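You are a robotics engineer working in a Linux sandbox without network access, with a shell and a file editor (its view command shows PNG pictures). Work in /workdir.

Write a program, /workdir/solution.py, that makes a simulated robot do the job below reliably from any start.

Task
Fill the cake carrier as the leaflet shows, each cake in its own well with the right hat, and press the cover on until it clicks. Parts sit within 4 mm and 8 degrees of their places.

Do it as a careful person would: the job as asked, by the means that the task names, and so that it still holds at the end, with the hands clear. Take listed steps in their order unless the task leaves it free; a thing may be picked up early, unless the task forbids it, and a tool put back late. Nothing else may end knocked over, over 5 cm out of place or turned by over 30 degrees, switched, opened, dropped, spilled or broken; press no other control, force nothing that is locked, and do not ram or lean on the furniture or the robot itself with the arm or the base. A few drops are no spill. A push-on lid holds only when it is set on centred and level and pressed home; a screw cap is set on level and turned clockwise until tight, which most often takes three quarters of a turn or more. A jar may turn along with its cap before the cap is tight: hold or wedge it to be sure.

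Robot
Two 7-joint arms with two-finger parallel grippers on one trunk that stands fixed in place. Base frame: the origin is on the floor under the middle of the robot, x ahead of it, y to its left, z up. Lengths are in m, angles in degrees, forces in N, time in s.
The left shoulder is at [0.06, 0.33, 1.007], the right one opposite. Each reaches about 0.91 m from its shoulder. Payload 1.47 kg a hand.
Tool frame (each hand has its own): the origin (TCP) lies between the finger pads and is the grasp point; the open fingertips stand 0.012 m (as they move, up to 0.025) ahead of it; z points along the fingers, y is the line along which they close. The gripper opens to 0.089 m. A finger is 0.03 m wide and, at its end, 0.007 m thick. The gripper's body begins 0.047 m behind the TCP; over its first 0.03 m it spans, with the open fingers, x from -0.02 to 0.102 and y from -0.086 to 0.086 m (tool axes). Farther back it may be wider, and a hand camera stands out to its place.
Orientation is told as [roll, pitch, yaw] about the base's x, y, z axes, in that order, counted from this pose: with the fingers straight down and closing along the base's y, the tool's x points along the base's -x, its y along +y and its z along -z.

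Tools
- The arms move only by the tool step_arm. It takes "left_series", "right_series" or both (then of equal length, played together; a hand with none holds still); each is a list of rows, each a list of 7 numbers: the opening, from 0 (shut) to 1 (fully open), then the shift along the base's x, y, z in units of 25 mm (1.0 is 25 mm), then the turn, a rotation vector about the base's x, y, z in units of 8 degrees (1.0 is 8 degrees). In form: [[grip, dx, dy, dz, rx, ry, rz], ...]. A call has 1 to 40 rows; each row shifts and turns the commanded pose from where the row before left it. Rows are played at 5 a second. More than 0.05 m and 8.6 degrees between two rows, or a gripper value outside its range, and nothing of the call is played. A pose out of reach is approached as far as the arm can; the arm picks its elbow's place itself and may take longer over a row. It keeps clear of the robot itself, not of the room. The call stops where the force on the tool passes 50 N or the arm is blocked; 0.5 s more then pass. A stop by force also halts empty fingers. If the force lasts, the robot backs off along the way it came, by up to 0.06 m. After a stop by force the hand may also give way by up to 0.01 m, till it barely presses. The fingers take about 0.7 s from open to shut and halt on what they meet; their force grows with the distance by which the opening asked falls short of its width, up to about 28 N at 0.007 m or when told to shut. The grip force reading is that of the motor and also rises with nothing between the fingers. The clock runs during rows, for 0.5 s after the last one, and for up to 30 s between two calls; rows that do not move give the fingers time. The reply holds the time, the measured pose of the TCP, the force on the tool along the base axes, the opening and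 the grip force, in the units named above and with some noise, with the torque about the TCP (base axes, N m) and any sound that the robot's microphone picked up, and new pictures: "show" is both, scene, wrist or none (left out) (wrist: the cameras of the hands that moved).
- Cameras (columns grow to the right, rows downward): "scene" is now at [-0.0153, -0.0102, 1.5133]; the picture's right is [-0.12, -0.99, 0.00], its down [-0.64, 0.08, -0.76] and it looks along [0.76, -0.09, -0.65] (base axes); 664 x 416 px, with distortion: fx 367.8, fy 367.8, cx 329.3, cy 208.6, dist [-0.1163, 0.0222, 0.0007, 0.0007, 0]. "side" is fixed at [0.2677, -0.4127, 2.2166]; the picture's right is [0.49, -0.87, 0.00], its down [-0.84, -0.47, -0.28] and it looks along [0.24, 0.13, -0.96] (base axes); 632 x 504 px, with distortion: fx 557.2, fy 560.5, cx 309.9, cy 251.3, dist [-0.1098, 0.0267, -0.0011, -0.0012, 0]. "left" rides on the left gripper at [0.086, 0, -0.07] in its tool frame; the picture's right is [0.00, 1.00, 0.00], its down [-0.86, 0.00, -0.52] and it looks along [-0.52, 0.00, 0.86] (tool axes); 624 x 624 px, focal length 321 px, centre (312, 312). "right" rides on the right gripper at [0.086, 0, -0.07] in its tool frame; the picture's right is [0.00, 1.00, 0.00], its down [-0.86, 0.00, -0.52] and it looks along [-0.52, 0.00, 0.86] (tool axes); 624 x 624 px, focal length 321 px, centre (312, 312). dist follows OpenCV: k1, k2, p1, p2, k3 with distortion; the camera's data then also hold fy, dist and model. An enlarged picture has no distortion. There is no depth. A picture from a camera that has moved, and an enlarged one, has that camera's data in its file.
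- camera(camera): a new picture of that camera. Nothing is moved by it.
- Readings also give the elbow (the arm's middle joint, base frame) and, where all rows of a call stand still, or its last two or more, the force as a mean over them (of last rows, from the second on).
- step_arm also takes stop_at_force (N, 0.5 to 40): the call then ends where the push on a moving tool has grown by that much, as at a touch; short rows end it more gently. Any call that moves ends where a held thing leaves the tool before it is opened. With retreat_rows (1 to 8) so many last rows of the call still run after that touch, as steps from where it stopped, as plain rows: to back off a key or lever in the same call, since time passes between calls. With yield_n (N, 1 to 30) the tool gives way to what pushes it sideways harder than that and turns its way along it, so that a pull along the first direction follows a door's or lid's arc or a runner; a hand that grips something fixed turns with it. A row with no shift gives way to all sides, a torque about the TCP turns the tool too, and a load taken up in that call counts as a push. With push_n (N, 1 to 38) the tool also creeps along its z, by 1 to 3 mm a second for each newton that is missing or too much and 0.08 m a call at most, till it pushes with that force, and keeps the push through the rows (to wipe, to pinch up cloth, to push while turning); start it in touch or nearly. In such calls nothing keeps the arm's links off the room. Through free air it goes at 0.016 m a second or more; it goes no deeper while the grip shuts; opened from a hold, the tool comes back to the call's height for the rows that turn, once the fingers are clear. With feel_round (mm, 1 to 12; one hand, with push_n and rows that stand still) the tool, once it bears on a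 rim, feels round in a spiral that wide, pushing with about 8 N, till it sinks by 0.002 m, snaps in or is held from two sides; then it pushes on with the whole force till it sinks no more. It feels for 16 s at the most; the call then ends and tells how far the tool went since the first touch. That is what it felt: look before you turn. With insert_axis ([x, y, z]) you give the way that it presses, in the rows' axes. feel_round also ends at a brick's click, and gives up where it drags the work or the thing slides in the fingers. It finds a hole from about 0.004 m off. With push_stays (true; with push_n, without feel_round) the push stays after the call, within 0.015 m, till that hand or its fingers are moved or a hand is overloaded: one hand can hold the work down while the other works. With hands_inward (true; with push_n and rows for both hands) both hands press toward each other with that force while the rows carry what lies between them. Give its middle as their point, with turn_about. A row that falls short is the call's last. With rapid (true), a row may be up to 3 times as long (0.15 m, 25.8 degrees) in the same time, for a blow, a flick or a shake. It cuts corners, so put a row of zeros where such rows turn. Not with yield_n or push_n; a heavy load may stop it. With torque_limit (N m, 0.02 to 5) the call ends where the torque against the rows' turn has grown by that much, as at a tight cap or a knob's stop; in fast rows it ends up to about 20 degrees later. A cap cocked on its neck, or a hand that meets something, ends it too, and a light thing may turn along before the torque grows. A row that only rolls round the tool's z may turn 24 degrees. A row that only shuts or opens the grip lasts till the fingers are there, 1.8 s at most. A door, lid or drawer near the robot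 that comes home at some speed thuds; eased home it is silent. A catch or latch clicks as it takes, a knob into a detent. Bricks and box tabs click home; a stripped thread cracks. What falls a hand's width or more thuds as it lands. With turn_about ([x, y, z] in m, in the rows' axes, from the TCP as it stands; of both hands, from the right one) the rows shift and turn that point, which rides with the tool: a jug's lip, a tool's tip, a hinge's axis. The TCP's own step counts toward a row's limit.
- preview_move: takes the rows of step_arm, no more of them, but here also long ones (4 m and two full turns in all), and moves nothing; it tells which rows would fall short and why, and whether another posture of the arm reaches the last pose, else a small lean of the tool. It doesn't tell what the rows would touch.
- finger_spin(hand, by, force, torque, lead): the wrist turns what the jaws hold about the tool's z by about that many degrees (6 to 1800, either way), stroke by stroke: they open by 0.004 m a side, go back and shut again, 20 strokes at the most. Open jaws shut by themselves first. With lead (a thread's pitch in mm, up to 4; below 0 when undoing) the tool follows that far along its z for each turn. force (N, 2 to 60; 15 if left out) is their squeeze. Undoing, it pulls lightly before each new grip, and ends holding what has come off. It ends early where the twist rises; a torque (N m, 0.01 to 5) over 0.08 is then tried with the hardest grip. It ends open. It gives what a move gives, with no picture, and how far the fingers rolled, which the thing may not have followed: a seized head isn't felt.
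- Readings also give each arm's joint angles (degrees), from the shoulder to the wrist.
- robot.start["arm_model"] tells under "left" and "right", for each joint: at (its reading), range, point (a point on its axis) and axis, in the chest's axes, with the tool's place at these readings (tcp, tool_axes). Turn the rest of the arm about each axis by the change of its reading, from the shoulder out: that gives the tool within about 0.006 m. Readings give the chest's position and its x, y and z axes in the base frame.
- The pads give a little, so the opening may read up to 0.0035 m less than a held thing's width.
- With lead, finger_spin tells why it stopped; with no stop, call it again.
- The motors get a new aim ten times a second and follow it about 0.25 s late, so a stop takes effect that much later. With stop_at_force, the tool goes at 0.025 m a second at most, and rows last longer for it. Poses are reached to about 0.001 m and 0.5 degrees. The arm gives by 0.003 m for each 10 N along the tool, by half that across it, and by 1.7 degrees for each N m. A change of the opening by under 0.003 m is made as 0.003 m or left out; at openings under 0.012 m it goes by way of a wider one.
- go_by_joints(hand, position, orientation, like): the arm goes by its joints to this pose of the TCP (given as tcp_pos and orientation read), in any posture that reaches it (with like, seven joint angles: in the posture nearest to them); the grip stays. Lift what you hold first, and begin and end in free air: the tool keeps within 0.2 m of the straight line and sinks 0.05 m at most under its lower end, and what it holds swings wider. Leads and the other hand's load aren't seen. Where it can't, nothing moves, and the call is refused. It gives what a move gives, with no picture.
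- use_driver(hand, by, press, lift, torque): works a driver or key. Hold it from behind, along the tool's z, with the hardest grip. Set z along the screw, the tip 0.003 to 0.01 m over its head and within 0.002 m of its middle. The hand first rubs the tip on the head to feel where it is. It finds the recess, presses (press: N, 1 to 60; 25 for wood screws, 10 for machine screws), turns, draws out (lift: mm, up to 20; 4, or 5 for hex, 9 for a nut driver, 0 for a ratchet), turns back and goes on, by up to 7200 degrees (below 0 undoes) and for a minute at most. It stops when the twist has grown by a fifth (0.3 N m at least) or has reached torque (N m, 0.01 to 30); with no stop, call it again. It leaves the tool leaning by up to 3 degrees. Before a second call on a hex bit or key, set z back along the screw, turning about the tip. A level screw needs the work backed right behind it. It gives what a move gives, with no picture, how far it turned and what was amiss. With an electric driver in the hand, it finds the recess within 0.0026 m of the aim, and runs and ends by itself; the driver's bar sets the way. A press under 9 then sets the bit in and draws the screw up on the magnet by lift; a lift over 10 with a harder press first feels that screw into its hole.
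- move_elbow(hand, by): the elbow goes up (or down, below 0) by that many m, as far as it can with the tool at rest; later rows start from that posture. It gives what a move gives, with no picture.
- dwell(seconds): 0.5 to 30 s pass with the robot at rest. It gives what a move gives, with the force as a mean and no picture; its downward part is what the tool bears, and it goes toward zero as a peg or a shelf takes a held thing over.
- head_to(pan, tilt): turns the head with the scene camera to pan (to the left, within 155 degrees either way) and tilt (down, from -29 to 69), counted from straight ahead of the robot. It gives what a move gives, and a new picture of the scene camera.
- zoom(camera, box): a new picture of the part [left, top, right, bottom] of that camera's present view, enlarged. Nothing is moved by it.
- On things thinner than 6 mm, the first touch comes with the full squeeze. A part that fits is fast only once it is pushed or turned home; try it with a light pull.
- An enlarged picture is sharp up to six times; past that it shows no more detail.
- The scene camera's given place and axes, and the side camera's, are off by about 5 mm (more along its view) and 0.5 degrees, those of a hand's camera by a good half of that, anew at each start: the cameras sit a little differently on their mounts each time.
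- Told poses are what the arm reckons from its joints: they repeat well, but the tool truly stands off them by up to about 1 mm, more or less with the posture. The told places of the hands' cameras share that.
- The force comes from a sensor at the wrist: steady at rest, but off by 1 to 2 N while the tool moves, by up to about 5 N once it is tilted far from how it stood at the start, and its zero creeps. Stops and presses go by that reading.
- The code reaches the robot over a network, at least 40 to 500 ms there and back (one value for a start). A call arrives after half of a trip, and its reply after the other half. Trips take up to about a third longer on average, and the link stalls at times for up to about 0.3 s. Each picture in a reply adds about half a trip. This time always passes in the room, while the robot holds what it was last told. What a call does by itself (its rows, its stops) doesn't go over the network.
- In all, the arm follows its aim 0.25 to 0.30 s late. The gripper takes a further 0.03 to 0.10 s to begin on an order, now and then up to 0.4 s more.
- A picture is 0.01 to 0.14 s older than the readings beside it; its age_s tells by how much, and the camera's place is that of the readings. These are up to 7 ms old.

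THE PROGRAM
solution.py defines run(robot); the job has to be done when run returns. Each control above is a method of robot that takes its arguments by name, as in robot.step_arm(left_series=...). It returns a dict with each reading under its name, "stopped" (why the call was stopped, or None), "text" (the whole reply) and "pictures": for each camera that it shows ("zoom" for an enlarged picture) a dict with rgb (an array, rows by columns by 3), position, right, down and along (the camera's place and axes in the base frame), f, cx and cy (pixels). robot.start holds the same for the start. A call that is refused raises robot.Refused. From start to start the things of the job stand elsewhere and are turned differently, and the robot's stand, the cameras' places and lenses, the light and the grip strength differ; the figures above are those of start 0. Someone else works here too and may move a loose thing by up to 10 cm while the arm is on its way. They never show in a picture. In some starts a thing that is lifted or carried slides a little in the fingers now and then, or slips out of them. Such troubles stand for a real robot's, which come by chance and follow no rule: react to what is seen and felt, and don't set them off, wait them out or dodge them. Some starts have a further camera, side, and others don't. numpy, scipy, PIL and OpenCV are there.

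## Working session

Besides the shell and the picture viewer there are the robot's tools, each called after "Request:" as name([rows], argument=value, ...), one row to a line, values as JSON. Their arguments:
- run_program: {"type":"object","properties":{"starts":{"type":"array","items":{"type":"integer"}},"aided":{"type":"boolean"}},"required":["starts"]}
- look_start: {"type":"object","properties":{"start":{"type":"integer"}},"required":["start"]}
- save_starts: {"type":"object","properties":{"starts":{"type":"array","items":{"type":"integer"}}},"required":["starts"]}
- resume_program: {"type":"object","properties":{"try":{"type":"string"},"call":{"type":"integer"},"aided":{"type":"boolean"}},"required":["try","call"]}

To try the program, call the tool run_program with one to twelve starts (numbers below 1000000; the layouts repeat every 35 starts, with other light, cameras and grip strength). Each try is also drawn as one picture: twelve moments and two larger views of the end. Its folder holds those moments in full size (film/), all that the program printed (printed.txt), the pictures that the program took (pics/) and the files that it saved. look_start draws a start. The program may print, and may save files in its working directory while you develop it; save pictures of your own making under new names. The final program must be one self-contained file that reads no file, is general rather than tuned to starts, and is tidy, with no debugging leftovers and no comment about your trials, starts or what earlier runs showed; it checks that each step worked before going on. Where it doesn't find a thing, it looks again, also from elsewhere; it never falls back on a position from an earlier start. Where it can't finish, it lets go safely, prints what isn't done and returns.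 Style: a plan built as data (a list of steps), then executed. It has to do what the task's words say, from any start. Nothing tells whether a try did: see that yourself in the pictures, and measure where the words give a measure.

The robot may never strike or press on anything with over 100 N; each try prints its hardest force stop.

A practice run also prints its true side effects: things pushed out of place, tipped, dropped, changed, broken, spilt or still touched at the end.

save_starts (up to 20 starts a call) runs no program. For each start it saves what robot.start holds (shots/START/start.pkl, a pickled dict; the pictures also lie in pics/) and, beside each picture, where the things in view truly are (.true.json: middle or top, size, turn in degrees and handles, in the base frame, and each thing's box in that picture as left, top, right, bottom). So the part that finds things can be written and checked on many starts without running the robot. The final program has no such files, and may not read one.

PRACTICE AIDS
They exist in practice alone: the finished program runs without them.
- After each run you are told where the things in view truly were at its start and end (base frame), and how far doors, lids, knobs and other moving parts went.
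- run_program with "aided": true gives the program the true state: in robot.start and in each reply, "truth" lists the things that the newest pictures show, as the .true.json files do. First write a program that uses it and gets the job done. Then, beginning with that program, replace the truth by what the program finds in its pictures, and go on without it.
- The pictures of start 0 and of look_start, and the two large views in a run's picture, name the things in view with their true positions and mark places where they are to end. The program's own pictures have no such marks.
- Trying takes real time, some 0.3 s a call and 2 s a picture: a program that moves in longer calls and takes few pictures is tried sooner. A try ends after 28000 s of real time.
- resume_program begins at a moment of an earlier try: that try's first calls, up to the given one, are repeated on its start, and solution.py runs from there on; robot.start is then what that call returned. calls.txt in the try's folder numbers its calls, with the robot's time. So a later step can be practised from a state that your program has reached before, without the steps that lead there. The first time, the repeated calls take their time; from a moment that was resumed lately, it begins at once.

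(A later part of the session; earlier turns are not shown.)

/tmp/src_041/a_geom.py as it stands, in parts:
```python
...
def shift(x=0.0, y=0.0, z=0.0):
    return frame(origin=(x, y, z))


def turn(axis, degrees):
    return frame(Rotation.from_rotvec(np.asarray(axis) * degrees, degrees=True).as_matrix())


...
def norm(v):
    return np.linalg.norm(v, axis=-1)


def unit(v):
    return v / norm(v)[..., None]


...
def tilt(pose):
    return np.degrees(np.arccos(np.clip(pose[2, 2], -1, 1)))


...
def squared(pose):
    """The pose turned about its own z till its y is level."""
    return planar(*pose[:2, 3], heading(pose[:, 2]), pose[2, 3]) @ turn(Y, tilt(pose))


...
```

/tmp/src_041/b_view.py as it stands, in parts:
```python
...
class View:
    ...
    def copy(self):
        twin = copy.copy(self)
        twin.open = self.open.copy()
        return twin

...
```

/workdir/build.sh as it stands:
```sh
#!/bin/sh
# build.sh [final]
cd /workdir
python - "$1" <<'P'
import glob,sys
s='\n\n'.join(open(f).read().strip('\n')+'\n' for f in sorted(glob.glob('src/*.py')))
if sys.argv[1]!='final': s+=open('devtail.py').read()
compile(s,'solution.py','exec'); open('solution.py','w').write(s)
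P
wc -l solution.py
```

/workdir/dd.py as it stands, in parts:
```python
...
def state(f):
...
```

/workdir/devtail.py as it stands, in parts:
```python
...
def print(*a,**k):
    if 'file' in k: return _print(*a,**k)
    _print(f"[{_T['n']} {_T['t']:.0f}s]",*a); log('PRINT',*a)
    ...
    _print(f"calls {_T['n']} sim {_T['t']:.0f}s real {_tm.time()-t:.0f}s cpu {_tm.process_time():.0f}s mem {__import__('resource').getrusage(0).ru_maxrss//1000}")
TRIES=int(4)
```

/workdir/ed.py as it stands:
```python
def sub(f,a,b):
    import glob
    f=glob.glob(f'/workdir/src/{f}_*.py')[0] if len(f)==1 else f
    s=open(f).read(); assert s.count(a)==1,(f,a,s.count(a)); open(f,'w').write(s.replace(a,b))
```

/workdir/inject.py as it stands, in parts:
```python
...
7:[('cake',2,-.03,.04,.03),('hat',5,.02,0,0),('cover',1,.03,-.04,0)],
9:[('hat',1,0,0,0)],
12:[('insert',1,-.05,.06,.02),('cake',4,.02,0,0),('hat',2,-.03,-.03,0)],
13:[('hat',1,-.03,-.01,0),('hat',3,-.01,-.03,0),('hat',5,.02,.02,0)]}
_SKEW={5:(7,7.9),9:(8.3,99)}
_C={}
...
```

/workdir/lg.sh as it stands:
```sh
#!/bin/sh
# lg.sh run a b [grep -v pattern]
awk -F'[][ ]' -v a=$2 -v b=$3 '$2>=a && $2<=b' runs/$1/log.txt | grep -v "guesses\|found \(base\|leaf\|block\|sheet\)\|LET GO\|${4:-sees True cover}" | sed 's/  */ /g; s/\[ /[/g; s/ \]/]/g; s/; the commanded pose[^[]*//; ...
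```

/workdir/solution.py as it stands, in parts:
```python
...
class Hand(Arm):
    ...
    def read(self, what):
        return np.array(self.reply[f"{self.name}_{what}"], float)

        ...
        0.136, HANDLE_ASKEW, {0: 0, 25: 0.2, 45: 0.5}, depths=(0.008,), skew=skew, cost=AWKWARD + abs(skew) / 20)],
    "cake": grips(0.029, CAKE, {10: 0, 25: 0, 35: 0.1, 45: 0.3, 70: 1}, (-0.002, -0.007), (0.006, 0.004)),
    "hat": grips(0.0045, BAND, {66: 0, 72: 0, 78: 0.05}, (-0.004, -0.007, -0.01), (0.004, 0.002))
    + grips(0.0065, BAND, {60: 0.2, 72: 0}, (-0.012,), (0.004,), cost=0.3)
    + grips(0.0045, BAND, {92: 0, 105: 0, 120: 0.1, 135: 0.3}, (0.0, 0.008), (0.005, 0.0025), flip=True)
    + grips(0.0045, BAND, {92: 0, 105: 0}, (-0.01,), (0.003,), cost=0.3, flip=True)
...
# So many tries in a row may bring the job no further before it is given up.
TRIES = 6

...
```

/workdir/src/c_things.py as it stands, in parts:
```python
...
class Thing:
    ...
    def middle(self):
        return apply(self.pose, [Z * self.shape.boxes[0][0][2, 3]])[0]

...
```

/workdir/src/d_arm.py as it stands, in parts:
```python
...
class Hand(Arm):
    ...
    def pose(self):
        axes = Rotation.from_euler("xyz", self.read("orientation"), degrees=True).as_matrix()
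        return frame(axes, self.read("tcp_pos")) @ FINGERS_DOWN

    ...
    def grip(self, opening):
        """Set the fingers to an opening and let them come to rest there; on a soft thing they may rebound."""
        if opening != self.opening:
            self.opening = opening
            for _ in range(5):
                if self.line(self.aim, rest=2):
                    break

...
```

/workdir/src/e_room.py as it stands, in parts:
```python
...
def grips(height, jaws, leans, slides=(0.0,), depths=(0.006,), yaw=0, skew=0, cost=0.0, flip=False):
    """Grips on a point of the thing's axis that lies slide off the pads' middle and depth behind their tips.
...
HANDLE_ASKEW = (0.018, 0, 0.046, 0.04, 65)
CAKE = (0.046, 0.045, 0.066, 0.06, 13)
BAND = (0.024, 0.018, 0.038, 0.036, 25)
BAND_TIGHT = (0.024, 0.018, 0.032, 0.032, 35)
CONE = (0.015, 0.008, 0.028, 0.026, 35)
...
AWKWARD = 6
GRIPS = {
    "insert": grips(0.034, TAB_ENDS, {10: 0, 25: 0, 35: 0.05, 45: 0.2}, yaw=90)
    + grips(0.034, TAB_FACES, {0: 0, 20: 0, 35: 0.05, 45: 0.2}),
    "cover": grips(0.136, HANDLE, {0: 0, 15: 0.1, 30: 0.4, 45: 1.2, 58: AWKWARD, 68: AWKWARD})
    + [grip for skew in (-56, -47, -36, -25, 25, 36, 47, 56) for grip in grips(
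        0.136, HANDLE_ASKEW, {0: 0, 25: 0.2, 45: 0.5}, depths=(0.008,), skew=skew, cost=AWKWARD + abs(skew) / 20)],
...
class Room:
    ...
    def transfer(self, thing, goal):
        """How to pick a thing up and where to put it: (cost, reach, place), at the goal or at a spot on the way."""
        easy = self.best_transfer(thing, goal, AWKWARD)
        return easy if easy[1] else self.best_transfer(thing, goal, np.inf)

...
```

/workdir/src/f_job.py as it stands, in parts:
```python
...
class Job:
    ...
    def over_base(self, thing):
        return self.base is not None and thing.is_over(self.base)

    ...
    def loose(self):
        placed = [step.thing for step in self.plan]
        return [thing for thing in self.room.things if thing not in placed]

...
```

```bash
cd /workdir && W=190 ./lg.sh 055_start7 100 290 "sees True cover\|closer .* hat\|found .* hat\|sees True base\|sees True insert\|found choc\|found lemon\|found cover"; echo; W=190 ./lg.sh 055_start4 400 476 "sees True cover\|closer\|found\|sees True base\|sees True insert"
```

```text
[101] INJECT DROP red velvet cake [-0.03, 0.04, 0.03]
[107] NOT HOLDING 0.0449 0.0
[107] PRINT the red velvet cake slipped out of the fingers
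[109] NOT HOLDING 0.0449 0.1
[111] NOT HOLDING 0.0449 0.1
[115] SURVEY
[124] REVIEW
[127] sees True chocolate cake q0.97 at [0.761 0.033 0.766] tilt 1 err [1.2 -0.9 -1.2] ttilt 0
[134] closer red velvet cake [0.655 0.075 0.77] 2 ['red velvet cake q0.78 at [0.657 0.072 0.766] tilt 79 err [0.5 0.3 -1.6] ttilt 81']
[137] closer red velvet cake [0.508 0.228 0.77] 1 ['red velvet cake q0.99 at [0.508 0.227 0.767] tilt 0 err [0.7 -0.7 -0.4] ttilt 0']
[137] found red velvet cake q0.78 at [0.657 0.072 0.766] tilt 79 err [0.5 0.3 -1.6] ttilt 81
[137] found red velvet cake q0.99 at [0.508 0.227 0.767] tilt 0 err [0.7 -0.7 -0.4] ttilt 0
[159] DIG OUT red velvet cake
[159] transfer red velvet cake [0.657 0.074 0.767] inf NONE 
[159] transfer red velvet cake [0.657 0.074 0.767] inf NONE 
[159] SET ASIDE red velvet cake
[159] transfer red velvet cake [0.657 0.074 0.767] inf NONE 
[159] CLEARING None None
[159] PRINT there is no way to take the red velvet cake
[161] SURVEY
[170] REVIEW
[173] sees True chocolate cake q0.95 at [0.762 0.033 0.766] tilt 1 err [1.5 -0.7 -1.1] ttilt 0
[180] closer red velvet cake [0.656 0.075 0.771] 2 ['red velvet cake q0.79 at [0.657 0.072 0.767] tilt 79 err [-0.1 0.3 -1.] ttilt 81']
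[180] found red velvet cake q0.86 at [0.508 0.228 0.768] tilt 1 err [0.9 -0. 1.] ttilt 0
[180] found red velvet cake q0.79 at [0.657 0.072 0.767] tilt 79 err [-0.1 0.3 -1.] ttilt 81
[202] transfer red velvet cake [0.508 0.228 0.77] 2.4 left lean 25 w0.046 cost 0.7 tool-tilt 26 via [0.712 0.245 0.74]
[202] DIG OUT red velvet cake
[202] transfer red velvet cake [0.656 0.074 0.767] inf NONE 
[202] transfer red velvet cake [0.656 0.074 0.767] inf NONE 
[202] SET ASIDE red velvet cake
[202] transfer red velvet cake [0.656 0.074 0.767] inf NONE 
[202] CLEARING None None
[202] PRINT there is no way to take the red velvet cake
[204] SURVEY
[213] REVIEW
[216] sees True chocolate cake q0.94 at [0.761 0.033 0.766] tilt 1 err [1.4 -0.9 -1.1] ttilt 0
[220] closer red velvet cake [0.507 0.229 0.769] 1 ['red velvet cake q0.97 at [0.508 0.227 0.767] tilt 0 err [0.9 -1. -0.5] ttilt 0']
[227] closer red velvet cake [0.67 0.071 0.766] 2 ['red velvet cake q0.79 at [0.656 0.073 0.771] tilt 75 err [-1.3 1.4 2.6] ttilt 81']
[227] found red velvet cake q0.97 at [0.508 0.227 0.767] tilt 0 err [0.9 -1. -0.5] ttilt 0
[227] found red velvet cake q0.79 at [0.656 0.073 0.771] tilt 75 err [-1.3 1.4 2.6] ttilt 81
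[244] sees False green hat q0.00 at [0.538 -0.153 0.75] tilt 104 err [0.7 0.2 -0.5] ttilt 104
[244] sees True green hat q0.69 at [0.661 -0.37 0.75] tilt 104 err [-0.3 0.6 0.4] ttilt 103
[250] transfer red velvet cake [0.508 0.227 0.769] 2.5 left lean 25 w0.046 cost 0.7 tool-tilt 25 via [0.712 0.245 0.74]
[250] DIG OUT red velvet cake
[250] transfer red velvet cake [0.655 0.075 0.771] 3.9 left lean 70 w0.046 cost 1.9 tool-tilt 5 via [0.751 0.25 0.74]
[250] SET ASIDE red velvet cake
[250] transfer red velvet cake [0.655 0.075 0.771] 3.8 left lean 70 w0.046 cost 1.9 tool-tilt 5 via [0.786 0.295 0.74]
[256] sees True red velvet cake q0.67 at [0.656 0.073 0.767] tilt 82 err [-0.9 1.1 -0.8] ttilt 81
[259] lower short 0.8 xy [0.2 0.4] ang 0.3 F [0.4 0.3 0.2] w 0.0656
[265] hold True red velvet cake q0.78 at [0.787 0.294 0.844] tilt 1 err [0.4 0.4 0.5] ttilt 1 shift [0.5 -0.2 0.5] [1.4 0.3 0.9] w 0.046 2.4
[268] lower short 0.5 xy [0. -0.4] ang 0.5 F [0.2 -0.6 1.2] w 0.046
[270] transfer lemon cake [0.586 0.351 0.769] 2.5 left lean 25 w0.046 cost 0.8 tool-tilt 23 via [0.737 0.369 0.74]
[270] transfer lemon cake [0.505 0.334 0.768] 2.5 left lean 10 w0.046 cost 0.8 tool-tilt 9 via [0.702 0.325 0.74]
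[270] transfer chocolate cake [0.577 0.275 0.77] 2.4 left lean 25 w0.046 cost 0.8 tool-tilt 23 via [0.746 0.29 0.74]
[270] transfer blue hat [0.692 -0.16 0.753] 2.1 right lean 92 w0.024 cost 0.2 tool-tilt 11 via [0.681 -0.161 0.754]
[270] transfer blue hat [0.671 -0.291 0.753] 2.1 right lean 105 w0.024 cost 0.1 tool-tilt 2 via [0.656 -0.285 0.754]
[270] transfer pink hat [0.533 -0.359 0.753] 2.1 right lean 92 w0.024 cost 0.1 tool-tilt 11 via [0.581 -0.335 0.754]
[270] transfer pink hat [0.602 -0.454 0.753] 2.1 right lean 105 w0.024 cost 0.1 tool-tilt 3 via [0.596 -0.454 0.754]
[270] transfer green hat [0.534 -0.163 0.753] 2.1 right lean 105 w0.024 cost 0.1 tool-tilt 1 via [0.562 -0.176 0.754]
[270] transfer green hat [0.667 -0.362 0.753] 2.1 right lean 105 w0.024 cost 0.1 tool-tilt 1 via [0.666 -0.365 0.754]
[270] DO red velvet cake
[270] transfer red velvet cake [0.508 0.227 0.769] 1.4 right lean 25 w0.046 cost 0.9 tool-tilt 25 
[270] transfer red velvet cake [0.786 0.295 0.765] 1.3 left lean 25 w0.046 cost 0.6 tool-tilt 25 
[270] transfer red velvet cake [0.786 0.295 0.765] 1.3 left lean 25 w0.046 cost 0.6 tool-tilt 25 
[275] sees True red velvet cake q0.75 at [0.786 0.294 0.763] tilt 1 err [0.2 -0.2 0.3] ttilt 0
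[278] lower short 0.7 xy [-0.1 0.] ang 0.3 F [0.6 -0.4 -0.2] w 0.0656
[283] hold True red velvet cake q0.86 at [0.692 0.001 0.845] tilt 1 err [-0.2 0.3 -0.4] ttilt 0 shift [-1.2 -0.1 1.7] [-0.4 -0.9 -0.4] w 0.0455 2.2
[288] lower short 0.5 xy [0.2 0.] ang 0.5 F [0.5 -0.5 -0.6] w 0.0455

[405] sees True blue hat q0.92 at [0.738 -0.034 0.808] tilt 0 err [0.5 0.2 1.9] ttilt 0
[408] lower short -0.5 xy [0.2 0.4] ang 0.2 F [-0.9 0.2 -1.5] w 0.0376
[414] hold True blue hat q0.77 at [0.738 0.169 0.833] tilt 104 err [0.9 -2.2 -0.7] ttilt 103 shift [-3.7 0.2 3.] [0.5 -0.8 -0.4] w 0.0243 16.2
[417] ! step_arm stopped in row 22 (left hand): force[] [[-0.4, 0.6, -0.7], [-0.3, -1.1, 0.0]]
[417] lower short 1.1 xy [-0. -0.2] ang 0.4 F [-0.4 0.6 -0.7] w 0.0243
[419] transfer green hat [0.718 -0.065 0.776] inf NONE 
[419] transfer green hat [0.718 -0.065 0.776] 2.6 right lean 92 w0.024 cost 0.7 tool-tilt 13 via [0.703 0.08 0.754]
[419] transfer pink hat [0.734 -0.113 0.795] 3.0 right lean 72 w0.024 cost 1.4 tool-tilt 72 via [0.623 0.08 0.754]
[419] SET ASIDE pink hat
[419] transfer pink hat [0.734 -0.113 0.795] 3.2 right lean 72 w0.024 cost 1.4 tool-tilt 72 via [0.9 -0.202 0.754]
[425] sees True pink hat q0.95 at [0.735 -0.114 0.807] tilt 0 err [-0.1 0.2 1.3] ttilt 0
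[428] lower short 0.5 xy [0.1 -0.2] ang 0.4 F [-0.3 -1. 0.] w 0.038
[434] hold True pink hat q0.81 at [0.887 -0.202 0.835] tilt 104 err [1.2 -0. -0.2] ttilt 104 shift [-1.9 -0. 1.2] [-0.4 -0.7 0.3] w 0.0239 16.0
[437] ! step_arm stopped in row 21 (right hand): force[] [[-1.0, 0.5, -0.8], [-0.8, -0.8, 0.9]]
[437] lower short 0.8 xy [-0.3 -0.2] ang 0.2 F [-0.8 -0.8 0.9] w 0.0239
[439] transfer green hat [0.718 -0.065 0.776] inf NONE 
[439] transfer green hat [0.718 -0.065 0.776] 2.7 right lean 92 w0.024 cost 0.8 tool-tilt 13 via [0.703 0.08 0.754]
[439] transfer lemon cake [0.739 -0.032 0.769] 2.8 right lean 25 w0.046 cost 1.1 tool-tilt 25 via [0.663 0.08 0.74]
[439] SET ASIDE lemon cake
[439] transfer lemon cake [0.739 -0.032 0.769] 2.8 left lean 25 w0.046 cost 1.3 tool-tilt 25 via [0.784 0.239 0.74]
[446] sees True lemon cake q0.95 at [0.738 -0.033 0.767] tilt 1 err [-0.1 1.1 0.1] ttilt 0
[449] lower short 0.5 xy [-0.2 -0.1] ang 0.3 F [-0.5 0.6 -0.9] w 0.0659
[454] hold True lemon cake q0.86 at [0.785 0.239 0.842] tilt 1 err [-0.3 0.2 0.1] ttilt 1 shift [0.3 0.1 1.] [1.1 0.5 -0.3] w 0.046 2.5
[457] lower short 1.2 xy [0.3 0.1] ang 0.4 F [-0.2 0.7 -0.3] w 0.046
[459] transfer green hat [0.718 -0.065 0.776] 3.4 right lean 120 w0.024 cost 2.4 tool-tilt 18 via [0.703 0.08 0.754]
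[459] SET ASIDE green hat
[459] transfer green hat [0.718 -0.065 0.776] 3.4 right lean 120 w0.024 cost 2.4 tool-tilt 18 via [0.503 0.081 0.754]
[466] sees True green hat q0.77 at [0.71 -0.059 0.771] tilt 104 err [0.3 -0.7 -0.4] ttilt 104
[469] lower short -0.4 xy [0.1 0.3] ang 0.2 F [-0.8 -0.9 -0.4] w 0.0384
[474] hold True green hat q1.00 at [0.486 0.072 0.825] tilt 115 err [-3.4 -0.7 -5.3] ttilt 102 shift [-2. -0.8 6.5] [6. 11.3 -0.4] w 0.0243 16.0
[474] PRINT the green hat does not go into its place
```

```bash
cd /workdir && cat exp8.py | head -60; for s in runs/053_start*; do echo $s; cut -c1-260 $s/printed.txt | head -12; done; python stats.py 037 039 040 044 054 055 | head -12; grep -h "left the tool" runs/0[2-5]*/log.txt | grep -o "row [0-9]*" | sort | uniq -c
```

```text
def _exp(robot):
    job=Job(robot); job.survey(); room=job.room; R=np.random.default_rng(1); tally={}
    cakes=[t for t in job.loose() if t.kind=='cake']
    for i,th in enumerate(cakes):
        W=WS[i]; GRIPS['cake']=grips(0.028,CAKE,{25:0,10:.3},(-0.002,),(0.006,))
        P=room.picks(th)
        if not P: continue
        r=P[0]; h=r.hand; job.travel(h,r.posture,r.grip.approach)
        if not job.sees(th,job.close_up(h,th)): continue
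        q0=th.share; f=room.reach(h,th,r.grip,room.site(th),False,r.pose)
        if f.cost==np.inf: continue
        h.line(shift(z=.08)@f.pose)
        if h.lower(f.pose,3)>.003: h.lift(shift(z=.08)@f.pose); continue
        ev=''; y=f.pose[:3,1]; x=np.cross(y,Z); E=[]; F=[]
        for k in range(12):
            v=(58,66,80,'dn')[k%4]
            h.opening=(66 if v=='dn' else v)/1000; h.line(h.aim,rest=1); at=shift(*(y*R.uniform(-1.5,1.5)+x*R.uniform(-1.5,1.5))/1000)@f.pose; h.line(at,rest=1)
            h.opening=W/1000
            ok=h.line(shift(z=-.0015)@h.aim,.0005,rest=1) if v=='dn' else h.line(h.aim,rest=2)
            c='.' if ok else 'L'
            for _ in range(4):
                if not ok: ok=h.line(h.aim,rest=3); c+='' if ok else '+'
            if not h.line(shift(z=.012)@at,.01): c+='^'
            E.append(h.read('width')*1000-W); F.append(h.read('finger_force')); ev+=c; tally[v]=tally.get(v,'')+c
            if k==1 and max(F)<.7: ev+=' absent'; break
            if not h.line(at,.004): c+='v'; ev+='v'; h.line(at,.004)
        h.grip(.066); h.lift(shift(z=.08)@f.pose); job.sees(th,job.close_up(h,th))
        print(th.colour[:3],W,ev,f'e{min(E):.1f}/{np.median(E):.1f} F{min(F):.1f}/{np.median(F):.1f} last{np.mean(F[-3:]):.1f} q{q0:.2f}>{th.share:.2f}')
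    print({k:v.count('L') for k,v in tally.items()})
    job.let_go()
_run=_exp
runs/053_start12
[111 168s] lem 45 ..........L+.^ e0.2/0.8 F1.2/2.1 last1.8 q0.91>0.92
[183 267s] lem 46 .......L.L.. e-0.1/0.9 F1.4/1.9 last1.9 q0.92>0.89
[255 365s] red 46 ...L.....L.. e-0.1/0.2 F1.2/1.7 last1.6 q0.86>0.84
[329 467s] red 45 ..LLL.....L. e0.2/0.6 F1.3/1.8 last1.6 q0.92>0.91
[401 562s] cho 45 ..v.....L.... e0.2/0.6 F1.2/2.0 last1.9 q0.90>0.85
[474 659s] cho 46 L+L.......... e-0.4/0.2 F1.2/1.6 last1.7 q0.77>0.83
[474 659s] {58: 2, 66: 3, 80: 3, 'dn': 4}
calls 476 sim 662s real 1018s cpu 18s mem 300
runs/053_start6
[116 206s] lem 45 ............ e0.9/0.9 F2.0/2.7 last2.4 q0.87>0.92
[192 319s] lem 46 ......L.^L... e-0.1/0.9 F1.5/2.0 last1.9 q0.95>0.95
[267 430s] red 46 L+..L...L...L e-0.5/0.5 F1.8/2.2 last2.5 q0.91>0.93
[342 541s] red 45 ...........L e0.5/0.9 F2.0/2.7 last2.9 q0.80>0.85
[416 650s] cho 45 ............ e0.9/0.9 F2.4/2.5 last2.6 q0.93>0.93
[494 767s] cho 46 .L+L........L e-0.5/0.5 F1.2/2.1 last1.8 q0.90>0.85
[494 767s] {58: 2, 66: 1, 80: 2, 'dn': 5}
calls 497 sim 772s real 1147s cpu 24s mem 305
runs/053_start7
[111 211s] cho 45 .......L..L. e0.5/1.0 F2.2/2.5 last2.4 q0.93>0.91
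[184 341s] cho 46 .L....^.L..L. e0.0/0.4 F0.1/1.8 last1.9 q0.90>0.93
[257 469s] red 46 L+....L...... e0.0/0.6 F0.1/2.3 last1.8 q0.88>0.94
[330 598s] red 45 L...L...L... e0.1/1.0 F1.8/2.4 last2.2 q0.88>0.96
[400 722s] lem 45 ............ e-0.1/1.4 F2.0/2.6 last2.9 q0.90>0.94
[473 852s] lem 46 ....L..LL... e0.4/0.9 F1.5/2.2 last2.4 q0.94>0.88
[473 852s] {58: 6, 66: 2, 80: 2, 'dn': 3}
calls 475 sim 858s real 1199s cpu 20s mem 297
runs/053_start711
[129 203s] cho 45 L+.L.L..L+.L++.. e-1.0/1.1 F1.4/2.2 last2.0 q0.92>0.89
[205 305s] cho 46 LL.L.L..LL.. e-0.4/0.4 F0.3/1.4 last1.7 q0.95>0.94
[289 416s] lem 46 L+.LL.L+LLL+LLL+ e-0.4/0.7 F0.8/1.5 last1.8 q0.91>0.90
[308 442s] lem 45 .. absent e0.1/0.1 F0.0/0.1 last0.1 q0.91>0.22
[390 552s] red 45 L+.L.L+L+L+.L+.L. e0.1/1.1 F0.7/1.8 last1.5 q0.91>0.93
[466 652s] red 46 ...L+L..L..LL e-1.2/0.4 F1.0/2.2 last1.5 q0.94>0.83
[466 652s] {58: 10, 66: 7, 80: 8, 'dn': 8}
calls 468 sim 656s real 985s cpu 23s mem 298
runs/053_start713
[119 223s] lem 45 ............ e1.0/1.2 F2.0/2.6 last2.4 q0.96>0.95
[195 348s] lem 46 ...L..v...... e0.4/0.6 F1.2/1.8 last1.9 q0.79>0.79
[269 466s] red 46 ...........^. e0.8/0.8 F1.5/2.0 last1.8 q0.99>0.98
[339 575s] red 45 ............ e1.0/1.4 F2.2/2.7 last2.6 q0.88>0.95
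[409 684s] cho 45 ............ e1.4/1.4 F2.3/2.5 last2.7 q0.83>0.84
[485 807s] cho 46 .L.L..^...... e0.4/0.8 F1.1/1.8 last1.7 q0.85>0.76
[485 807s] {58: 0, 66: 1, 80: 0, 'dn': 2}
calls 488 sim 812s real 1170s cpu 27s mem 297
hold cake up 260 min [56.  -2.1 -4.1 -2.6 -2. ] med [80.   0.1 -0.2  1.   0. ] max [97.   4.   2.3  7.7  4. ]
hold cover up 52 min [63.  -0.7 -1.8 -1.3 -3. ] med [96.   0.3 -0.2  0.6  0. ] max [101.    4.7   1.3   1.9   2. ]
hold hat lie 143 min [48.  -3.4 -4.  -6.2 -3. ] med [95.   0.   0.2  0.3  0. ] max [105.    4.4   4.    2.7  24. ]
hold hat up 225 min [65.  -1.4 -1.7 -2.3 -1. ] med [92.   0.4 -0.1 -0.4  0. ] max [101.    1.5   2.1   2.5   1. ]
hold insert up 46 min [85.  -0.7 -1.9 -1.9 -1. ] med [96.5  0.4 -0.2 -0.7  0. ] max [105.    1.5   0.7   1.3   1. ]
sees base up 219 min [36.  -2.5 -3.5 -0.3  0. ] med [98.   0.3 -0.1  0.   0. ] max [100.    2.5   4.7   0.4   0. ]
sees block up 6 min [55.   0.3 -0.3  0.   0. ] med [68.   0.6 -0.2  0.   0. ] max [77.   0.9 -0.1  0.   0. ]
sees cake lie 2 min [67.  -0.9 -0.3 -0.8  0. ] med [72.  -0.8  0.4 -0.5  0.5] max [77.  -0.6  1.1 -0.1  1. ]
sees cake up 1198 min [ 39.   -1.8  -2.3  -7.5 -56. ] med [92.   0.3  0.   0.   0. ] max [100.    4.    2.5   3.1   3. ]
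sees cover up 527 min [59.  -2.5 -3.3 -1.2  0. ] med [78.   0.6  0.1 -0.1  0. ] max [99.   3.6  2.9  1.8  0. ]
sees hat lie 384 min [66.  -2.2 -3.6 -0.8 -1. ] med [92.   0.   0.2  0.5  0. ] max [97.   2.6  3.7  0.9  2. ]
sees hat up 565 min [68.  -2.1 -1.6 -2.8  0. ] med [92.  -0.1 -0.2  2.   0. ] max [97.   1.6  2.3  5.1  1. ]
     32 row 1
     23 row 2
      1 row 21
    274 row 3
     43 row 4
      6 row 5
     14 row 6
      4 row 7
      8 row 8
      1 row 9
```

```bash
cd /workdir && grep -H "sees True .*cake q0\.\([345]\|6[0-5]\)" runs/0{37,39,40,44,54,55}*/log.txt | cut -c6-170; ls runs/055_start12/st runs/055_start7/st runs/055_start4/st; cat t_state.py
```

```text
037_start10/log.txt:[126 228s]   sees True chocolate cake q0.64 at [ 0.564 -0.116  0.767] tilt 1 err [ 0.3  0.2 -0.1] ttilt 0
037_start7/log.txt:[193 416s]   sees True chocolate cake q0.64 at [0.589 0.04  0.766] tilt 1 err [ 0.1  0.2 -0.7] ttilt 0
037_start7/log.txt:[382 841s]   sees True chocolate cake q0.59 at [0.59  0.04  0.766] tilt 0 err [ 0.8 -0.3 -0.5] ttilt 0
039_start22/log.txt:[498 943s]   sees True lemon cake q0.62 at [ 0.515 -0.178  0.767] tilt 0 err [ 1.   0.  -0.3] ttilt 0
039_start23/log.txt:[236 476s]   sees True lemon cake q0.58 at [0.669 0.092 0.767] tilt 0 err [ 0.6 -0.3 -0.3] ttilt 0
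039_start23/log.txt:[280 572s]   sees True chocolate cake q0.64 at [0.665 0.011 0.767] tilt 0 err [ 0.7 -0.1 -0.2] ttilt 0
039_start24/log.txt:[512 912s]   sees True chocolate cake q0.64 at [ 0.54  -0.039  0.767] tilt 0 err [0.3 0.4 0. ] ttilt 0
040_start23/log.txt:[564 1193s]   sees True chocolate cake q0.61 at [0.517 0.098 0.767] tilt 0 err [ 0.5 -1.1  0. ] ttilt 0
044_start711/log.txt:[180 313s]   sees True red velvet cake q0.65 at [ 0.703 -0.059  0.767] tilt 0 err [-0.  -1.8 -7.5] ttilt 26
044_start711/log.txt:[332 592s]   sees True chocolate cake q0.64 at [0.652 0.039 0.764] tilt 2 err [-1.8 -0.3 -3.4] ttilt 0
044_start711/log.txt:[531 944s]   sees True chocolate cake q0.60 at [0.654 0.039 0.767] tilt 0 err [ 0.3  0.1 -0. ] ttilt 0
055_start12/log.txt:[244 409s]   sees True chocolate cake q0.39 at [0.718 0.077 0.767] tilt 0 err [ 1.3  2.1 -7.1] ttilt 56
055_start12/log.txt:[527 892s]   sees True lemon cake q0.45 at [ 0.743 -0.074  0.767] tilt 0 err [ 4.  -1.3 -6.9] ttilt 26
055_start12/log.txt:[571 959s]   sees True lemon cake q0.44 at [ 0.743 -0.074  0.767] tilt 0 err [ 3.7 -1.  -6.7] ttilt 26
055_start7/log.txt:[575 1258s]   sees True chocolate cake q0.65 at [0.589 0.04  0.767] tilt 0 err [ 0.2  0.4 -0.5] ttilt 0
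055_start7/log.txt:[871 1926s]   sees True chocolate cake q0.57 at [0.589 0.041 0.767] tilt 0 err [-0.   0.2 -0.2] ttilt 0
runs/055_start12/st:
0037_insert.pkl
0104_insert.pkl
0129_cake.pkl
0152_cake.pkl
0181_cake.pkl
0204_cake.pkl
0271_dig.pkl
0289_cake.pkl
0312_cake.pkl
0335_cake.pkl
0359_hat.pkl
0389_hat.pkl
0450_dig.pkl
0492_dig.pkl
0553_dig.pkl
0597_dig.pkl

runs/055_start4/st:
0038_insert.pkl
0063_cake.pkl
0086_cake.pkl
0109_cake.pkl
0133_cake.pkl
0156_cake.pkl
0221_dig.pkl
0241_cake.pkl
0264_cake.pkl
0287_hat.pkl
0311_hat.pkl
0341_hat.pkl
0399_dig.pkl
0518_cake.pkl
0543_hat.pkl
0567_hat.pkl
0596_hat.pkl
0622_hat.pkl
0664_hat.pkl
0707_hat.pkl
0740_cover.pkl
0819_cover.pkl

runs/055_start7/st:
0036_insert.pkl
0061_cake.pkl
0086_cake.pkl
0159_dig.pkl
0202_dig.pkl
0250_dig.pkl
0270_cake.pkl
0294_cake.pkl
0318_cake.pkl
0341_cake.pkl
0364_cake.pkl
0387_hat.pkl
0432_hat.pkl
0462_hat.pkl
0506_hat.pkl
0555_hat.pkl
0611_dig.pkl
0720_dig.pkl
0741_cake.pkl
0764_cake.pkl
0787_hat.pkl
0811_hat.pkl
0837_hat.pkl
0880_hat.pkl
0932_cover.pkl
1009_cover.pkl
from t_sim import *
import dd
def ideal(f):
    j=state(f); j.__class__=IJ
    for h in j.hands.values():
        q=h.q; h.__class__=IH; h.job=j; h.go(q)
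    for t in j.room.things:
        b=j.room.holder(t)
        if b: t.wedged=norm((apply(b.pose,BLOCK_HOLES)-t.pose[:3,3])[:,:2]).min()>.0016
    return j
if __name__=='__main__':
  for f in sys.argv[1:]:
    job=ideal(f); t0=time.time(); OUT.clear()
    w=Room.clearing
    def wp(s,*a):
        t=time.time(); r=w(s,*a); print('clearing',r[0],r[1] and (r[1].pose[:3,3],heading(r[1].pose[:,0])),time.time()-t); return r
    Room.clearing=wp
    try: job.work(); job.let_go(); res='ok'
    except Trouble as e: res='FAIL '+str(e)
    Room.clearing=w
    print(f,res,' '.join(OUT),f'{time.time()-t0:.0f}s')
```

```bash
cd /workdir && cat > a.py <<'E'
from dd import *
base=list(GRIPS['cake'])
TIGHT=(0.046,0.045,0.06,0.058,28)
extra=grips(0.03,TIGHT,dict.fromkeys((0,20,35,50,62,70),0),(-0.002,-0.008,0.005),(0.004,0.001),cost=AWKWARD)
R=np.random.default_rng(0)
for f,col,at in (('055_start12/st/0450_dig','red velvet',(.733,.004)),('055_start12/st/0553_dig','lemon',(.741,-.074)),('055_start7/st/0159_dig','red velvet',(.657,.074)),('055_start12/st/0271_dig','chocolate',(.718,.077)),('055_start4/st/0221_dig','lemon',None)):
    job=state(f'runs/{f}.pkl')
    C=[t for t in job.room.things if t.kind=='cake' and t.colour==col]
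    th=min(C,key=lambda t:norm(t.middle[:2]-at)) if at else next(t for t in job.loose() if t.kind=='cake' and job.over_base(t))
    p0=th.pose.copy(); out=[]
    for G in (base,base+extra):
        GRIPS['cake']=G; R=np.random.default_rng(0); ok=[]
        for k in range(12):
            th.pose=shift(*R.normal(0,.001,3))@p0@turn(unit(R.normal(size=3)),2); th.pose=squared(th.pose)
            r=job.room.transfer(th,None); ok.append('-' if not r[1] else 'A' if r[1].grip.cost>=AWKWARD else 'o')
        out.append(''.join(ok))
    print(f,th,round(tilt(p0)),out)
E
time python a.py
```

```text
055_start12/st/0450_dig red velvet cake 0 ['oo-oo--oo-oo', 'ooAooAAooAoo']
055_start12/st/0553_dig lemon cake 26 ['ooooooo-oooo', 'oooooooAoooo']
055_start7/st/0159_dig red velvet cake 79 ['o-----o--o--', 'oAAAAAoAAoAA']
055_start12/st/0271_dig chocolate cake 56 ['oooooooooooo', 'oooooooooooo']
055_start4/st/0221_dig lemon cake 34 ['oooooooooooo', 'oooooooooooo']
real	0m47.238s
user	1m12.345s
sys	0m0.160s
```

```bash
cd /workdir && python - <<'E'
from ed import *
sub('e',"CAKE = (0.046, 0.045, 0.066, 0.06, 13)\n","CAKE = (0.046, 0.045, 0.066, 0.06, 13)\nCAKE_TIGHT = (0.046, 0.045, 0.06, 0.06, 28)\n")
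sub('e',"""(-0.002, -0.007), (0.006, 0.004)),
""","""(-0.002, -0.007), (0.006, 0.004))
    + grips(0.03, CAKE_TIGHT, dict.fromkeys((0, 20, 35, 50, 62, 70), 0), (-0.002, -0.008, 0.005), (0.004, 0.001),
            cost=AWKWARD),
""")
sub('f',"TRIES = 6","TRIES = 8")
s=open('devtail.py').read().replace("TRIES=int(4)","TRIES=int(6)"); open('devtail.py','w').write(s)
s=open('inject.py').read()
s=s.replace("9:[('hat',1,0,0,0)],","9:[('hat',1,0,0,0)],\n8:[('cake',2,.025,.02,.02),('cake',6,-.02,-.025,.02),('hat',2,-.035,.0,0)],\n11:[('cake',3,-.02,.03,.03),('cake',7,.015,-.02,0),('hat',3,.0,.038,0)],\n14:[('cake',1,.025,-.02,.03),('cake',5,-.03,.0,.02),('hat',1,-.03,.02,0)],")
open('inject.py','w').write(s)
E
./build.sh && cat inject.py >> solution.py && python -c "compile(open('solution.py').read(),'s','exec')"
```

```text
2071 solution.py
```

Request:
run_program(starts=[7,12,8,11,14], aided=true)

```text
start 7: the program ran to its end; ended at 1681 s after 761 calls; force stops 0; side effects: none; picture: runs/056_start7/film.png
truly, at the start (base frame, m): teal carrier base middle [0.673, 0.038, 0.751], turned 25.0 degrees; white six well insert middle [0.744, 0.359, 0.761], turned -87.0 degrees; lemon bite cake middle [0.585, 0.352, 0.767], turned -78.0 degrees; blue hat pick middle [0.693, -0.17, 0.75], turned -174.0 degrees; red velvet bite cake middle [0.486, 0.421, 0.767], turned -78.0 degrees; green hat pick middle [0.661, -0.371, 0.75], turned 147.0 degrees; chocolate bite cake middle [0.599, 0.524, 0.763], turned 141.0 degrees; pink hat pick middle [0.53, -0.369, 0.751], turned 162.0 degrees; chocolate bite cake middle [0.577, 0.275, 0.767], turned -157.0 degrees; pink hat pick middle [0.591, -0.457, 0.75], turned 61.0 degrees; red velvet bite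 cake middle [0.507, 0.228, 0.767], turned 30.0 degrees; green hat pick middle [0.537, -0.153, 0.751], turned -22.0 degrees; lemon bite cake middle [0.505, 0.335, 0.767], turned -78.0 degrees; blue hat pick middle [0.676, -0.3, 0.751], turned -153.0 degrees; clear carrier cover middle [0.854, -0.273, 0.811], turned -8.0 degrees; pick block middle [0.604, -0.273, 0.752], turned -84.0 degrees
truly, at the end (base frame, m): teal carrier base middle [0.675, 0.039, 0.751], turned 25.0 degrees; white six well insert middle [0.676, 0.038, 0.765], turned -155.0 degrees; lemon bite cake middle [0.729, 0.106, 0.767], turned -145.0 degrees; blue hat pick middle [0.626, -0.031, 0.806], turned -45.0 degrees; red velvet bite cake middle [0.694, 0.003, 0.767], turned 16.0 degrees; green hat pick middle [0.693, 0.002, 0.806], turned -71.0 degrees; chocolate bite cake middle [0.761, 0.033, 0.767], turned 86.0 degrees; pink hat pick middle [0.761, 0.033, 0.806], turned -45.0 degrees; chocolate bite cake middle [0.59, 0.041, 0.767], turned 131.0 degrees; pink hat pick middle [0.589, 0.041, 0.806], turned -42.0 degrees; red velvet bite cake middle [0.66, 0.074, 0.767], turned -23.0 degrees; green hat pick middle [0.66, 0.074, 0.806], turned -108.0 degrees; lemon bite cake middle [0.625, -0.031, 0.767], turned -100.0 degrees; blue hat pick middle [0.729, 0.106, 0.806], turned -96.0 degrees; clear carrier cover middle [0.675, 0.039, 0.815], turned 25.0 degrees; pick block middle [0.604, -0.273, 0.752], turned -84.0 degrees
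[104 230s] the red velvet cake slipped out of the fingers
[488 1080s] the pink hat slipped out of the fingers
[681 1502s] the cover slipped out of the fingers
[760 1681s] The carrier is filled and its cover has clicked home.
calls 760 sim 1681s real 1593s cpu 110s mem 314

start 12: the program ran to its end; ended at 1315 s after 743 calls; force stops 0; side effects: none; picture: runs/056_start12/film.png
truly, at the start (base frame, m): teal carrier base middle [0.689, 0.001, 0.751], turned -83.0 degrees; white six well insert middle [0.762, 0.345, 0.761], turned -91.0 degrees; lemon bite cake middle [0.6, 0.287, 0.767], turned -83.0 degrees; blue hat pick middle [0.524, 0.085, 0.751], turned -2.0 degrees; red velvet bite cake middle [0.484, 0.355, 0.767], turned -11.0 degrees; green hat pick middle [0.519, -0.173, 0.75], turned -169.0 degrees; chocolate bite cake middle [0.601, 0.418, 0.767], turned 16.0 degrees; pink hat pick middle [0.571, -0.129, 0.751], turned -101.0 degrees; chocolate bite cake middle [0.631, 0.183, 0.767], turned -107.0 degrees; pink hat pick middle [0.496, -0.008, 0.75], turned 63.0 degrees; red velvet bite cake middle [0.508, 0.181, 0.767], turned -15.0 degrees; green hat pick middle [0.885, 0.083, 0.75], turned -69.0 degrees; lemon bite cake middle [0.475, 0.261, 0.765], turned -5.0 degrees; blue hat pick middle [0.829, -0.128, 0.75], turned 119.0 degrees; clear carrier cover middle [0.822, -0.358, 0.811], turned 116.0 degrees; small baking sheet middle [0.559, 0.282, 0.742], turned -83.0 degrees
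truly, at the end (base frame, m): teal carrier base middle [0.694, -0.001, 0.751], turned -83.0 degrees; white six well insert middle [0.694, -0.001, 0.765], turned -83.0 degrees; lemon bite cake middle [0.743, -0.072, 0.767], turned -85.0 degrees; blue hat pick middle [0.647, 0.07, 0.806], turned -109.0 degrees; red velvet bite cake middle [0.656, -0.006, 0.767], turned -24.0 degrees; green hat pick middle [0.735, 0.002, 0.806], turned -154.0 degrees; chocolate bite cake middle [0.663, -0.081, 0.767], turned 165.0 degrees; pink hat pick middle [0.664, -0.081, 0.806], turned 7.0 degrees; chocolate bite cake middle [0.725, 0.079, 0.767], turned -109.0 degrees; pink hat pick middle [0.726, 0.079, 0.806], turned -81.0 degrees; red velvet bite cake middle [0.735, 0.003, 0.767], turned -54.0 degrees; green hat pick middle [0.656, -0.007, 0.806], turned 78.0 degrees; lemon bite cake middle [0.646, 0.07, 0.767], turned 43.0 degrees; blue hat pick middle [0.743, -0.073, 0.806], turned -80.0 degrees; clear carrier cover middle [0.694, -0.001, 0.815], turned -83.0 degrees; pick block middle [0.616, -0.31, 0.752], turned -83.0 degrees
[58 102s] the insert slipped out of the fingers
[166 288s] the red velvet cake does not go into its place
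[253 442s] the chocolate cake slipped out of the fingers
[463 802s] the green hat slipped out of the fingers
[743 1315s] The carrier is filled and its cover has clicked home.
calls 743 sim 1315s real 1374s cpu 147s mem 317

start 8: the program ran to its end; ended at 1169 s after 552 calls; force stops 0; side effects: none; picture: runs/056_start8/film.png
truly, at the start (base frame, m): teal carrier base middle [0.599, -0.162, 0.751], turned 157.0 degrees; white six well insert middle [0.735, 0.137, 0.761], turned -87.0 degrees; lemon bite cake middle [0.579, 0.175, 0.767], turned -92.0 degrees; blue hat pick middle [0.634, -0.391, 0.751], turned 94.0 degrees; red velvet bite cake middle [0.526, 0.363, 0.763], turned -70.0 degrees; green hat pick middle [0.58, -0.546, 0.751], turned -55.0 degrees; chocolate bite cake middle [0.63, 0.323, 0.765], turned -6.0 degrees; pink hat pick middle [0.452, -0.377, 0.75], turned -136.0 degrees; chocolate bite cake middle [0.576, 0.087, 0.767], turned -92.0 degrees; pink hat pick middle [0.581, -0.352, 0.751], turned 112.0 degrees; red velvet bite cake middle [0.494, 0.09, 0.767], turned -92.0 degrees; green hat pick middle [0.413, -0.398, 0.75], turned 117.0 degrees; lemon bite cake middle [0.483, 0.191, 0.767], turned -12.0 degrees; blue hat pick middle [0.545, -0.288, 0.75], turned 28.0 degrees; clear carrier cover middle [0.852, -0.465, 0.811], turned 7.0 degrees; pick block middle [0.484, -0.445, 0.752], turned -93.0 degrees
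truly, at the end (base frame, m): teal carrier base middle [0.599, -0.163, 0.751], turned 157.0 degrees; white six well insert middle [0.6, -0.163, 0.765], turned 157.0 degrees; lemon bite cake middle [0.758, -0.026, 0.764], turned 103.0 degrees; blue hat pick middle [0.634, -0.391, 0.751], turned 94.0 degrees; red velvet bite cake middle [0.615, -0.127, 0.767], turned 175.0 degrees; green hat pick middle [0.58, -0.546, 0.751], turned -55.0 degrees; chocolate bite cake middle [0.63, 0.323, 0.765], turned -6.0 degrees; pink hat pick middle [0.452, -0.377, 0.75], turned -136.0 degrees; chocolate bite cake middle [0.655, -0.229, 0.767], turned -104.0 degrees; pink hat pick middle [0.581, -0.352, 0.751], turned 112.0 degrees; red velvet bite cake middle [0.585, -0.199, 0.767], turned -80.0 degrees; green hat pick middle [0.413, -0.398, 0.75], turned 117.0 degrees; lemon bite cake middle [0.686, -0.156, 0.767], turned -54.0 degrees; blue hat pick middle [0.545, -0.288, 0.75], turned 28.0 degrees; clear carrier cover middle [0.852, -0.465, 0.811], turned 7.0 degrees; pick block middle [0.484, -0.445, 0.752], turned -93.0 degrees
[145 279s] the lemon cake slipped out of the fingers
[281 544s] there is no way to take the lemon cake
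[326 642s] there is no way to take the lemon cake
[374 756s] there is no way to take the lemon cake
[416 853s] there is no way to take the lemon cake
[459 947s] there is no way to take the lemon cake
[508 1058s] there is no way to take the lemon cake
[550 1154s] there is no way to take the lemon cake
[552 1168s] Not in place: lemon cake, chocolate cake, blue hat, pink hat, green hat, green hat, pink hat, blue hat, cover
calls 552 sim 1168s real 1237s cpu 259s mem 329

start 11: the program ran to its end; ended at 1049 s after 553 calls; force stops 0; side effects: none; picture: runs/056_start11/film.png
truly, at the start (base frame, m): teal carrier base middle [0.715, -0.021, 0.751], turned -15.0 degrees; white six well insert middle [0.83, 0.293, 0.761], turned -89.0 degrees; lemon bite cake middle [0.622, 0.287, 0.767], turned -86.0 degrees; blue hat pick middle [0.527, -0.131, 0.751], turned -176.0 degrees; red velvet bite cake middle [0.527, 0.429, 0.765], turned -164.0 degrees; green hat pick middle [0.513, -0.344, 0.75], turned 154.0 degrees; chocolate bite cake middle [0.634, 0.377, 0.767], turned -19.0 degrees; pink hat pick middle [0.697, -0.185, 0.751], turned -83.0 degrees; chocolate bite cake middle [0.628, 0.2, 0.767], turned -86.0 degrees; pink hat pick middle [0.62, -0.586, 0.75], turned 179.0 degrees; red velvet bite cake middle [0.547, 0.193, 0.767], turned -86.0 degrees; green hat pick middle [0.552, 0.002, 0.75], turned -122.0 degrees; lemon bite cake middle [0.54, 0.281, 0.767], turned -86.0 degrees; blue hat pick middle [0.539, -0.359, 0.76], turned -105.0 degrees; clear carrier cover middle [0.769, -0.419, 0.811], turned -102.0 degrees; pick block middle [0.58, -0.323, 0.752], turned -90.0 degrees
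truly, at the end (base frame, m): teal carrier base middle [0.715, -0.02, 0.751], turned -15.0 degrees; white six well insert middle [0.714, -0.021, 0.765], turned 165.0 degrees; lemon bite cake middle [0.798, -0.001, 0.767], turned -144.0 degrees; blue hat pick middle [0.527, -0.131, 0.751], turned -176.0 degrees; red velvet bite cake middle [0.527, 0.429, 0.765], turned -164.0 degrees; green hat pick middle [0.513, -0.344, 0.75], turned 154.0 degrees; chocolate bite cake middle [0.634, 0.377, 0.767], turned -19.0 degrees; pink hat pick middle [0.697, -0.185, 0.751], turned -83.0 degrees; chocolate bite cake middle [0.777, -0.077, 0.767], turned -99.0 degrees; pink hat pick middle [0.62, -0.586, 0.75], turned 179.0 degrees; red velvet bite cake middle [0.631, -0.042, 0.768], turned -87.0 degrees; green hat pick middle [0.552, 0.002, 0.75], turned -122.0 degrees; lemon bite cake middle [0.54, 0.281, 0.767], turned -86.0 degrees; blue hat pick middle [0.539, -0.359, 0.76], turned -105.0 degrees; clear carrier cover middle [0.769, -0.419, 0.811], turned -102.0 degrees; pick block middle [0.58, -0.323, 0.752], turned -90.0 degrees
[167 312s] the red velvet cake slipped out of the fingers
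[236 442s] there is no way to take the red velvet cake
[299 566s] the red velvet cake is not where it was
[350 660s] there is no way to take the red velvet cake
[427 806s] there is no way to take the red velvet cake
[483 909s] there is no way to take the red velvet cake
[551 1044s] the red velvet cake is not where it was
[553 1049s] Not in place: red velvet cake, red velvet cake, lemon cake, chocolate cake, blue hat, pink hat, green hat, green hat, pink hat, blue hat, cover
calls 553 sim 1049s real 1093s cpu 181s mem 325

start 14: the program ran to its end; ended at 906 s after 527 calls; force stops 0; side effects: none; picture: runs/056_start14/film.png
truly, at the start (base frame, m): teal carrier base middle [0.7, -0.044, 0.751], turned -86.0 degrees; white six well insert middle [0.794, 0.303, 0.761], turned -88.0 degrees; lemon bite cake middle [0.655, 0.261, 0.767], turned -89.0 degrees; blue hat pick middle [0.742, -0.463, 0.75], turned -171.0 degrees; red velvet bite cake middle [0.542, 0.364, 0.767], turned 121.0 degrees; green hat pick middle [0.752, -0.566, 0.75], turned 49.0 degrees; chocolate bite cake middle [0.653, 0.349, 0.767], turned -89.0 degrees; pink hat pick middle [0.556, -0.303, 0.75], turned -129.0 degrees; chocolate bite cake middle [0.666, 0.176, 0.767], turned 112.0 degrees; pink hat pick middle [0.643, -0.556, 0.75], turned -170.0 degrees; red velvet bite cake middle [0.583, 0.138, 0.767], turned 13.0 degrees; green hat pick middle [0.585, -0.107, 0.75], turned -30.0 degrees; lemon bite cake middle [0.573, 0.26, 0.767], turned -89.0 degrees; blue hat pick middle [0.584, -0.178, 0.751], turned -33.0 degrees; clear carrier cover middle [0.89, -0.378, 0.811], turned -37.0 degrees; small baking sheet middle [0.614, 0.26, 0.742], turned -89.0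 degrees
truly, at the end (base frame, m): teal carrier base middle [0.701, -0.044, 0.751], turned -86.0 degrees; white six well insert middle [0.702, -0.044, 0.765], turned -86.0 degrees; lemon bite cake middle [0.748, -0.118, 0.767], turned -33.0 degrees; blue hat pick middle [0.742, -0.463, 0.75], turned -171.0 degrees; red velvet bite cake middle [0.542, 0.364, 0.767], turned 121.0 degrees; green hat pick middle [0.752, -0.566, 0.75], turned 49.0 degrees; chocolate bite cake middle [0.737, 0.036, 0.768], turned -104.0 degrees; pink hat pick middle [0.556, -0.303, 0.75], turned -129.0 degrees; chocolate bite cake middle [0.668, -0.124, 0.767], turned 79.0 degrees; pink hat pick middle [0.643, -0.556, 0.75], turned -170.0 degrees; red velvet bite cake middle [0.742, -0.042, 0.767], turned -20.0 degrees; green hat pick middle [0.585, -0.107, 0.75], turned -30.0 degrees; lemon bite cake middle [0.573, 0.26, 0.767], turned -89.0 degrees; blue hat pick middle [0.584, -0.178, 0.751], turned -33.0 degrees; clear carrier cover middle [0.89, -0.378, 0.811], turned -37.0 degrees; pick block middle [0.631, -0.338, 0.752], turned -86.0 degrees
[83 144s] the lemon cake slipped out of the fingers
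[246 414s] the chocolate cake slipped out of the fingers
[303 503s] there is no way to take the chocolate cake
[346 583s] there is no way to take the chocolate cake
[389 663s] there is no way to take the chocolate cake
[438 747s] there is no way to take the chocolate cake
[482 826s] there is no way to take the chocolate cake
[526 903s] there is no way to take the chocolate cake
[527 906s] Not in place: chocolate cake, red velvet cake, lemon cake, pink hat, green hat, blue hat, blue hat, green hat, pink hat, cover
calls 527 sim 906s real 968s cpu 160s mem 331
```

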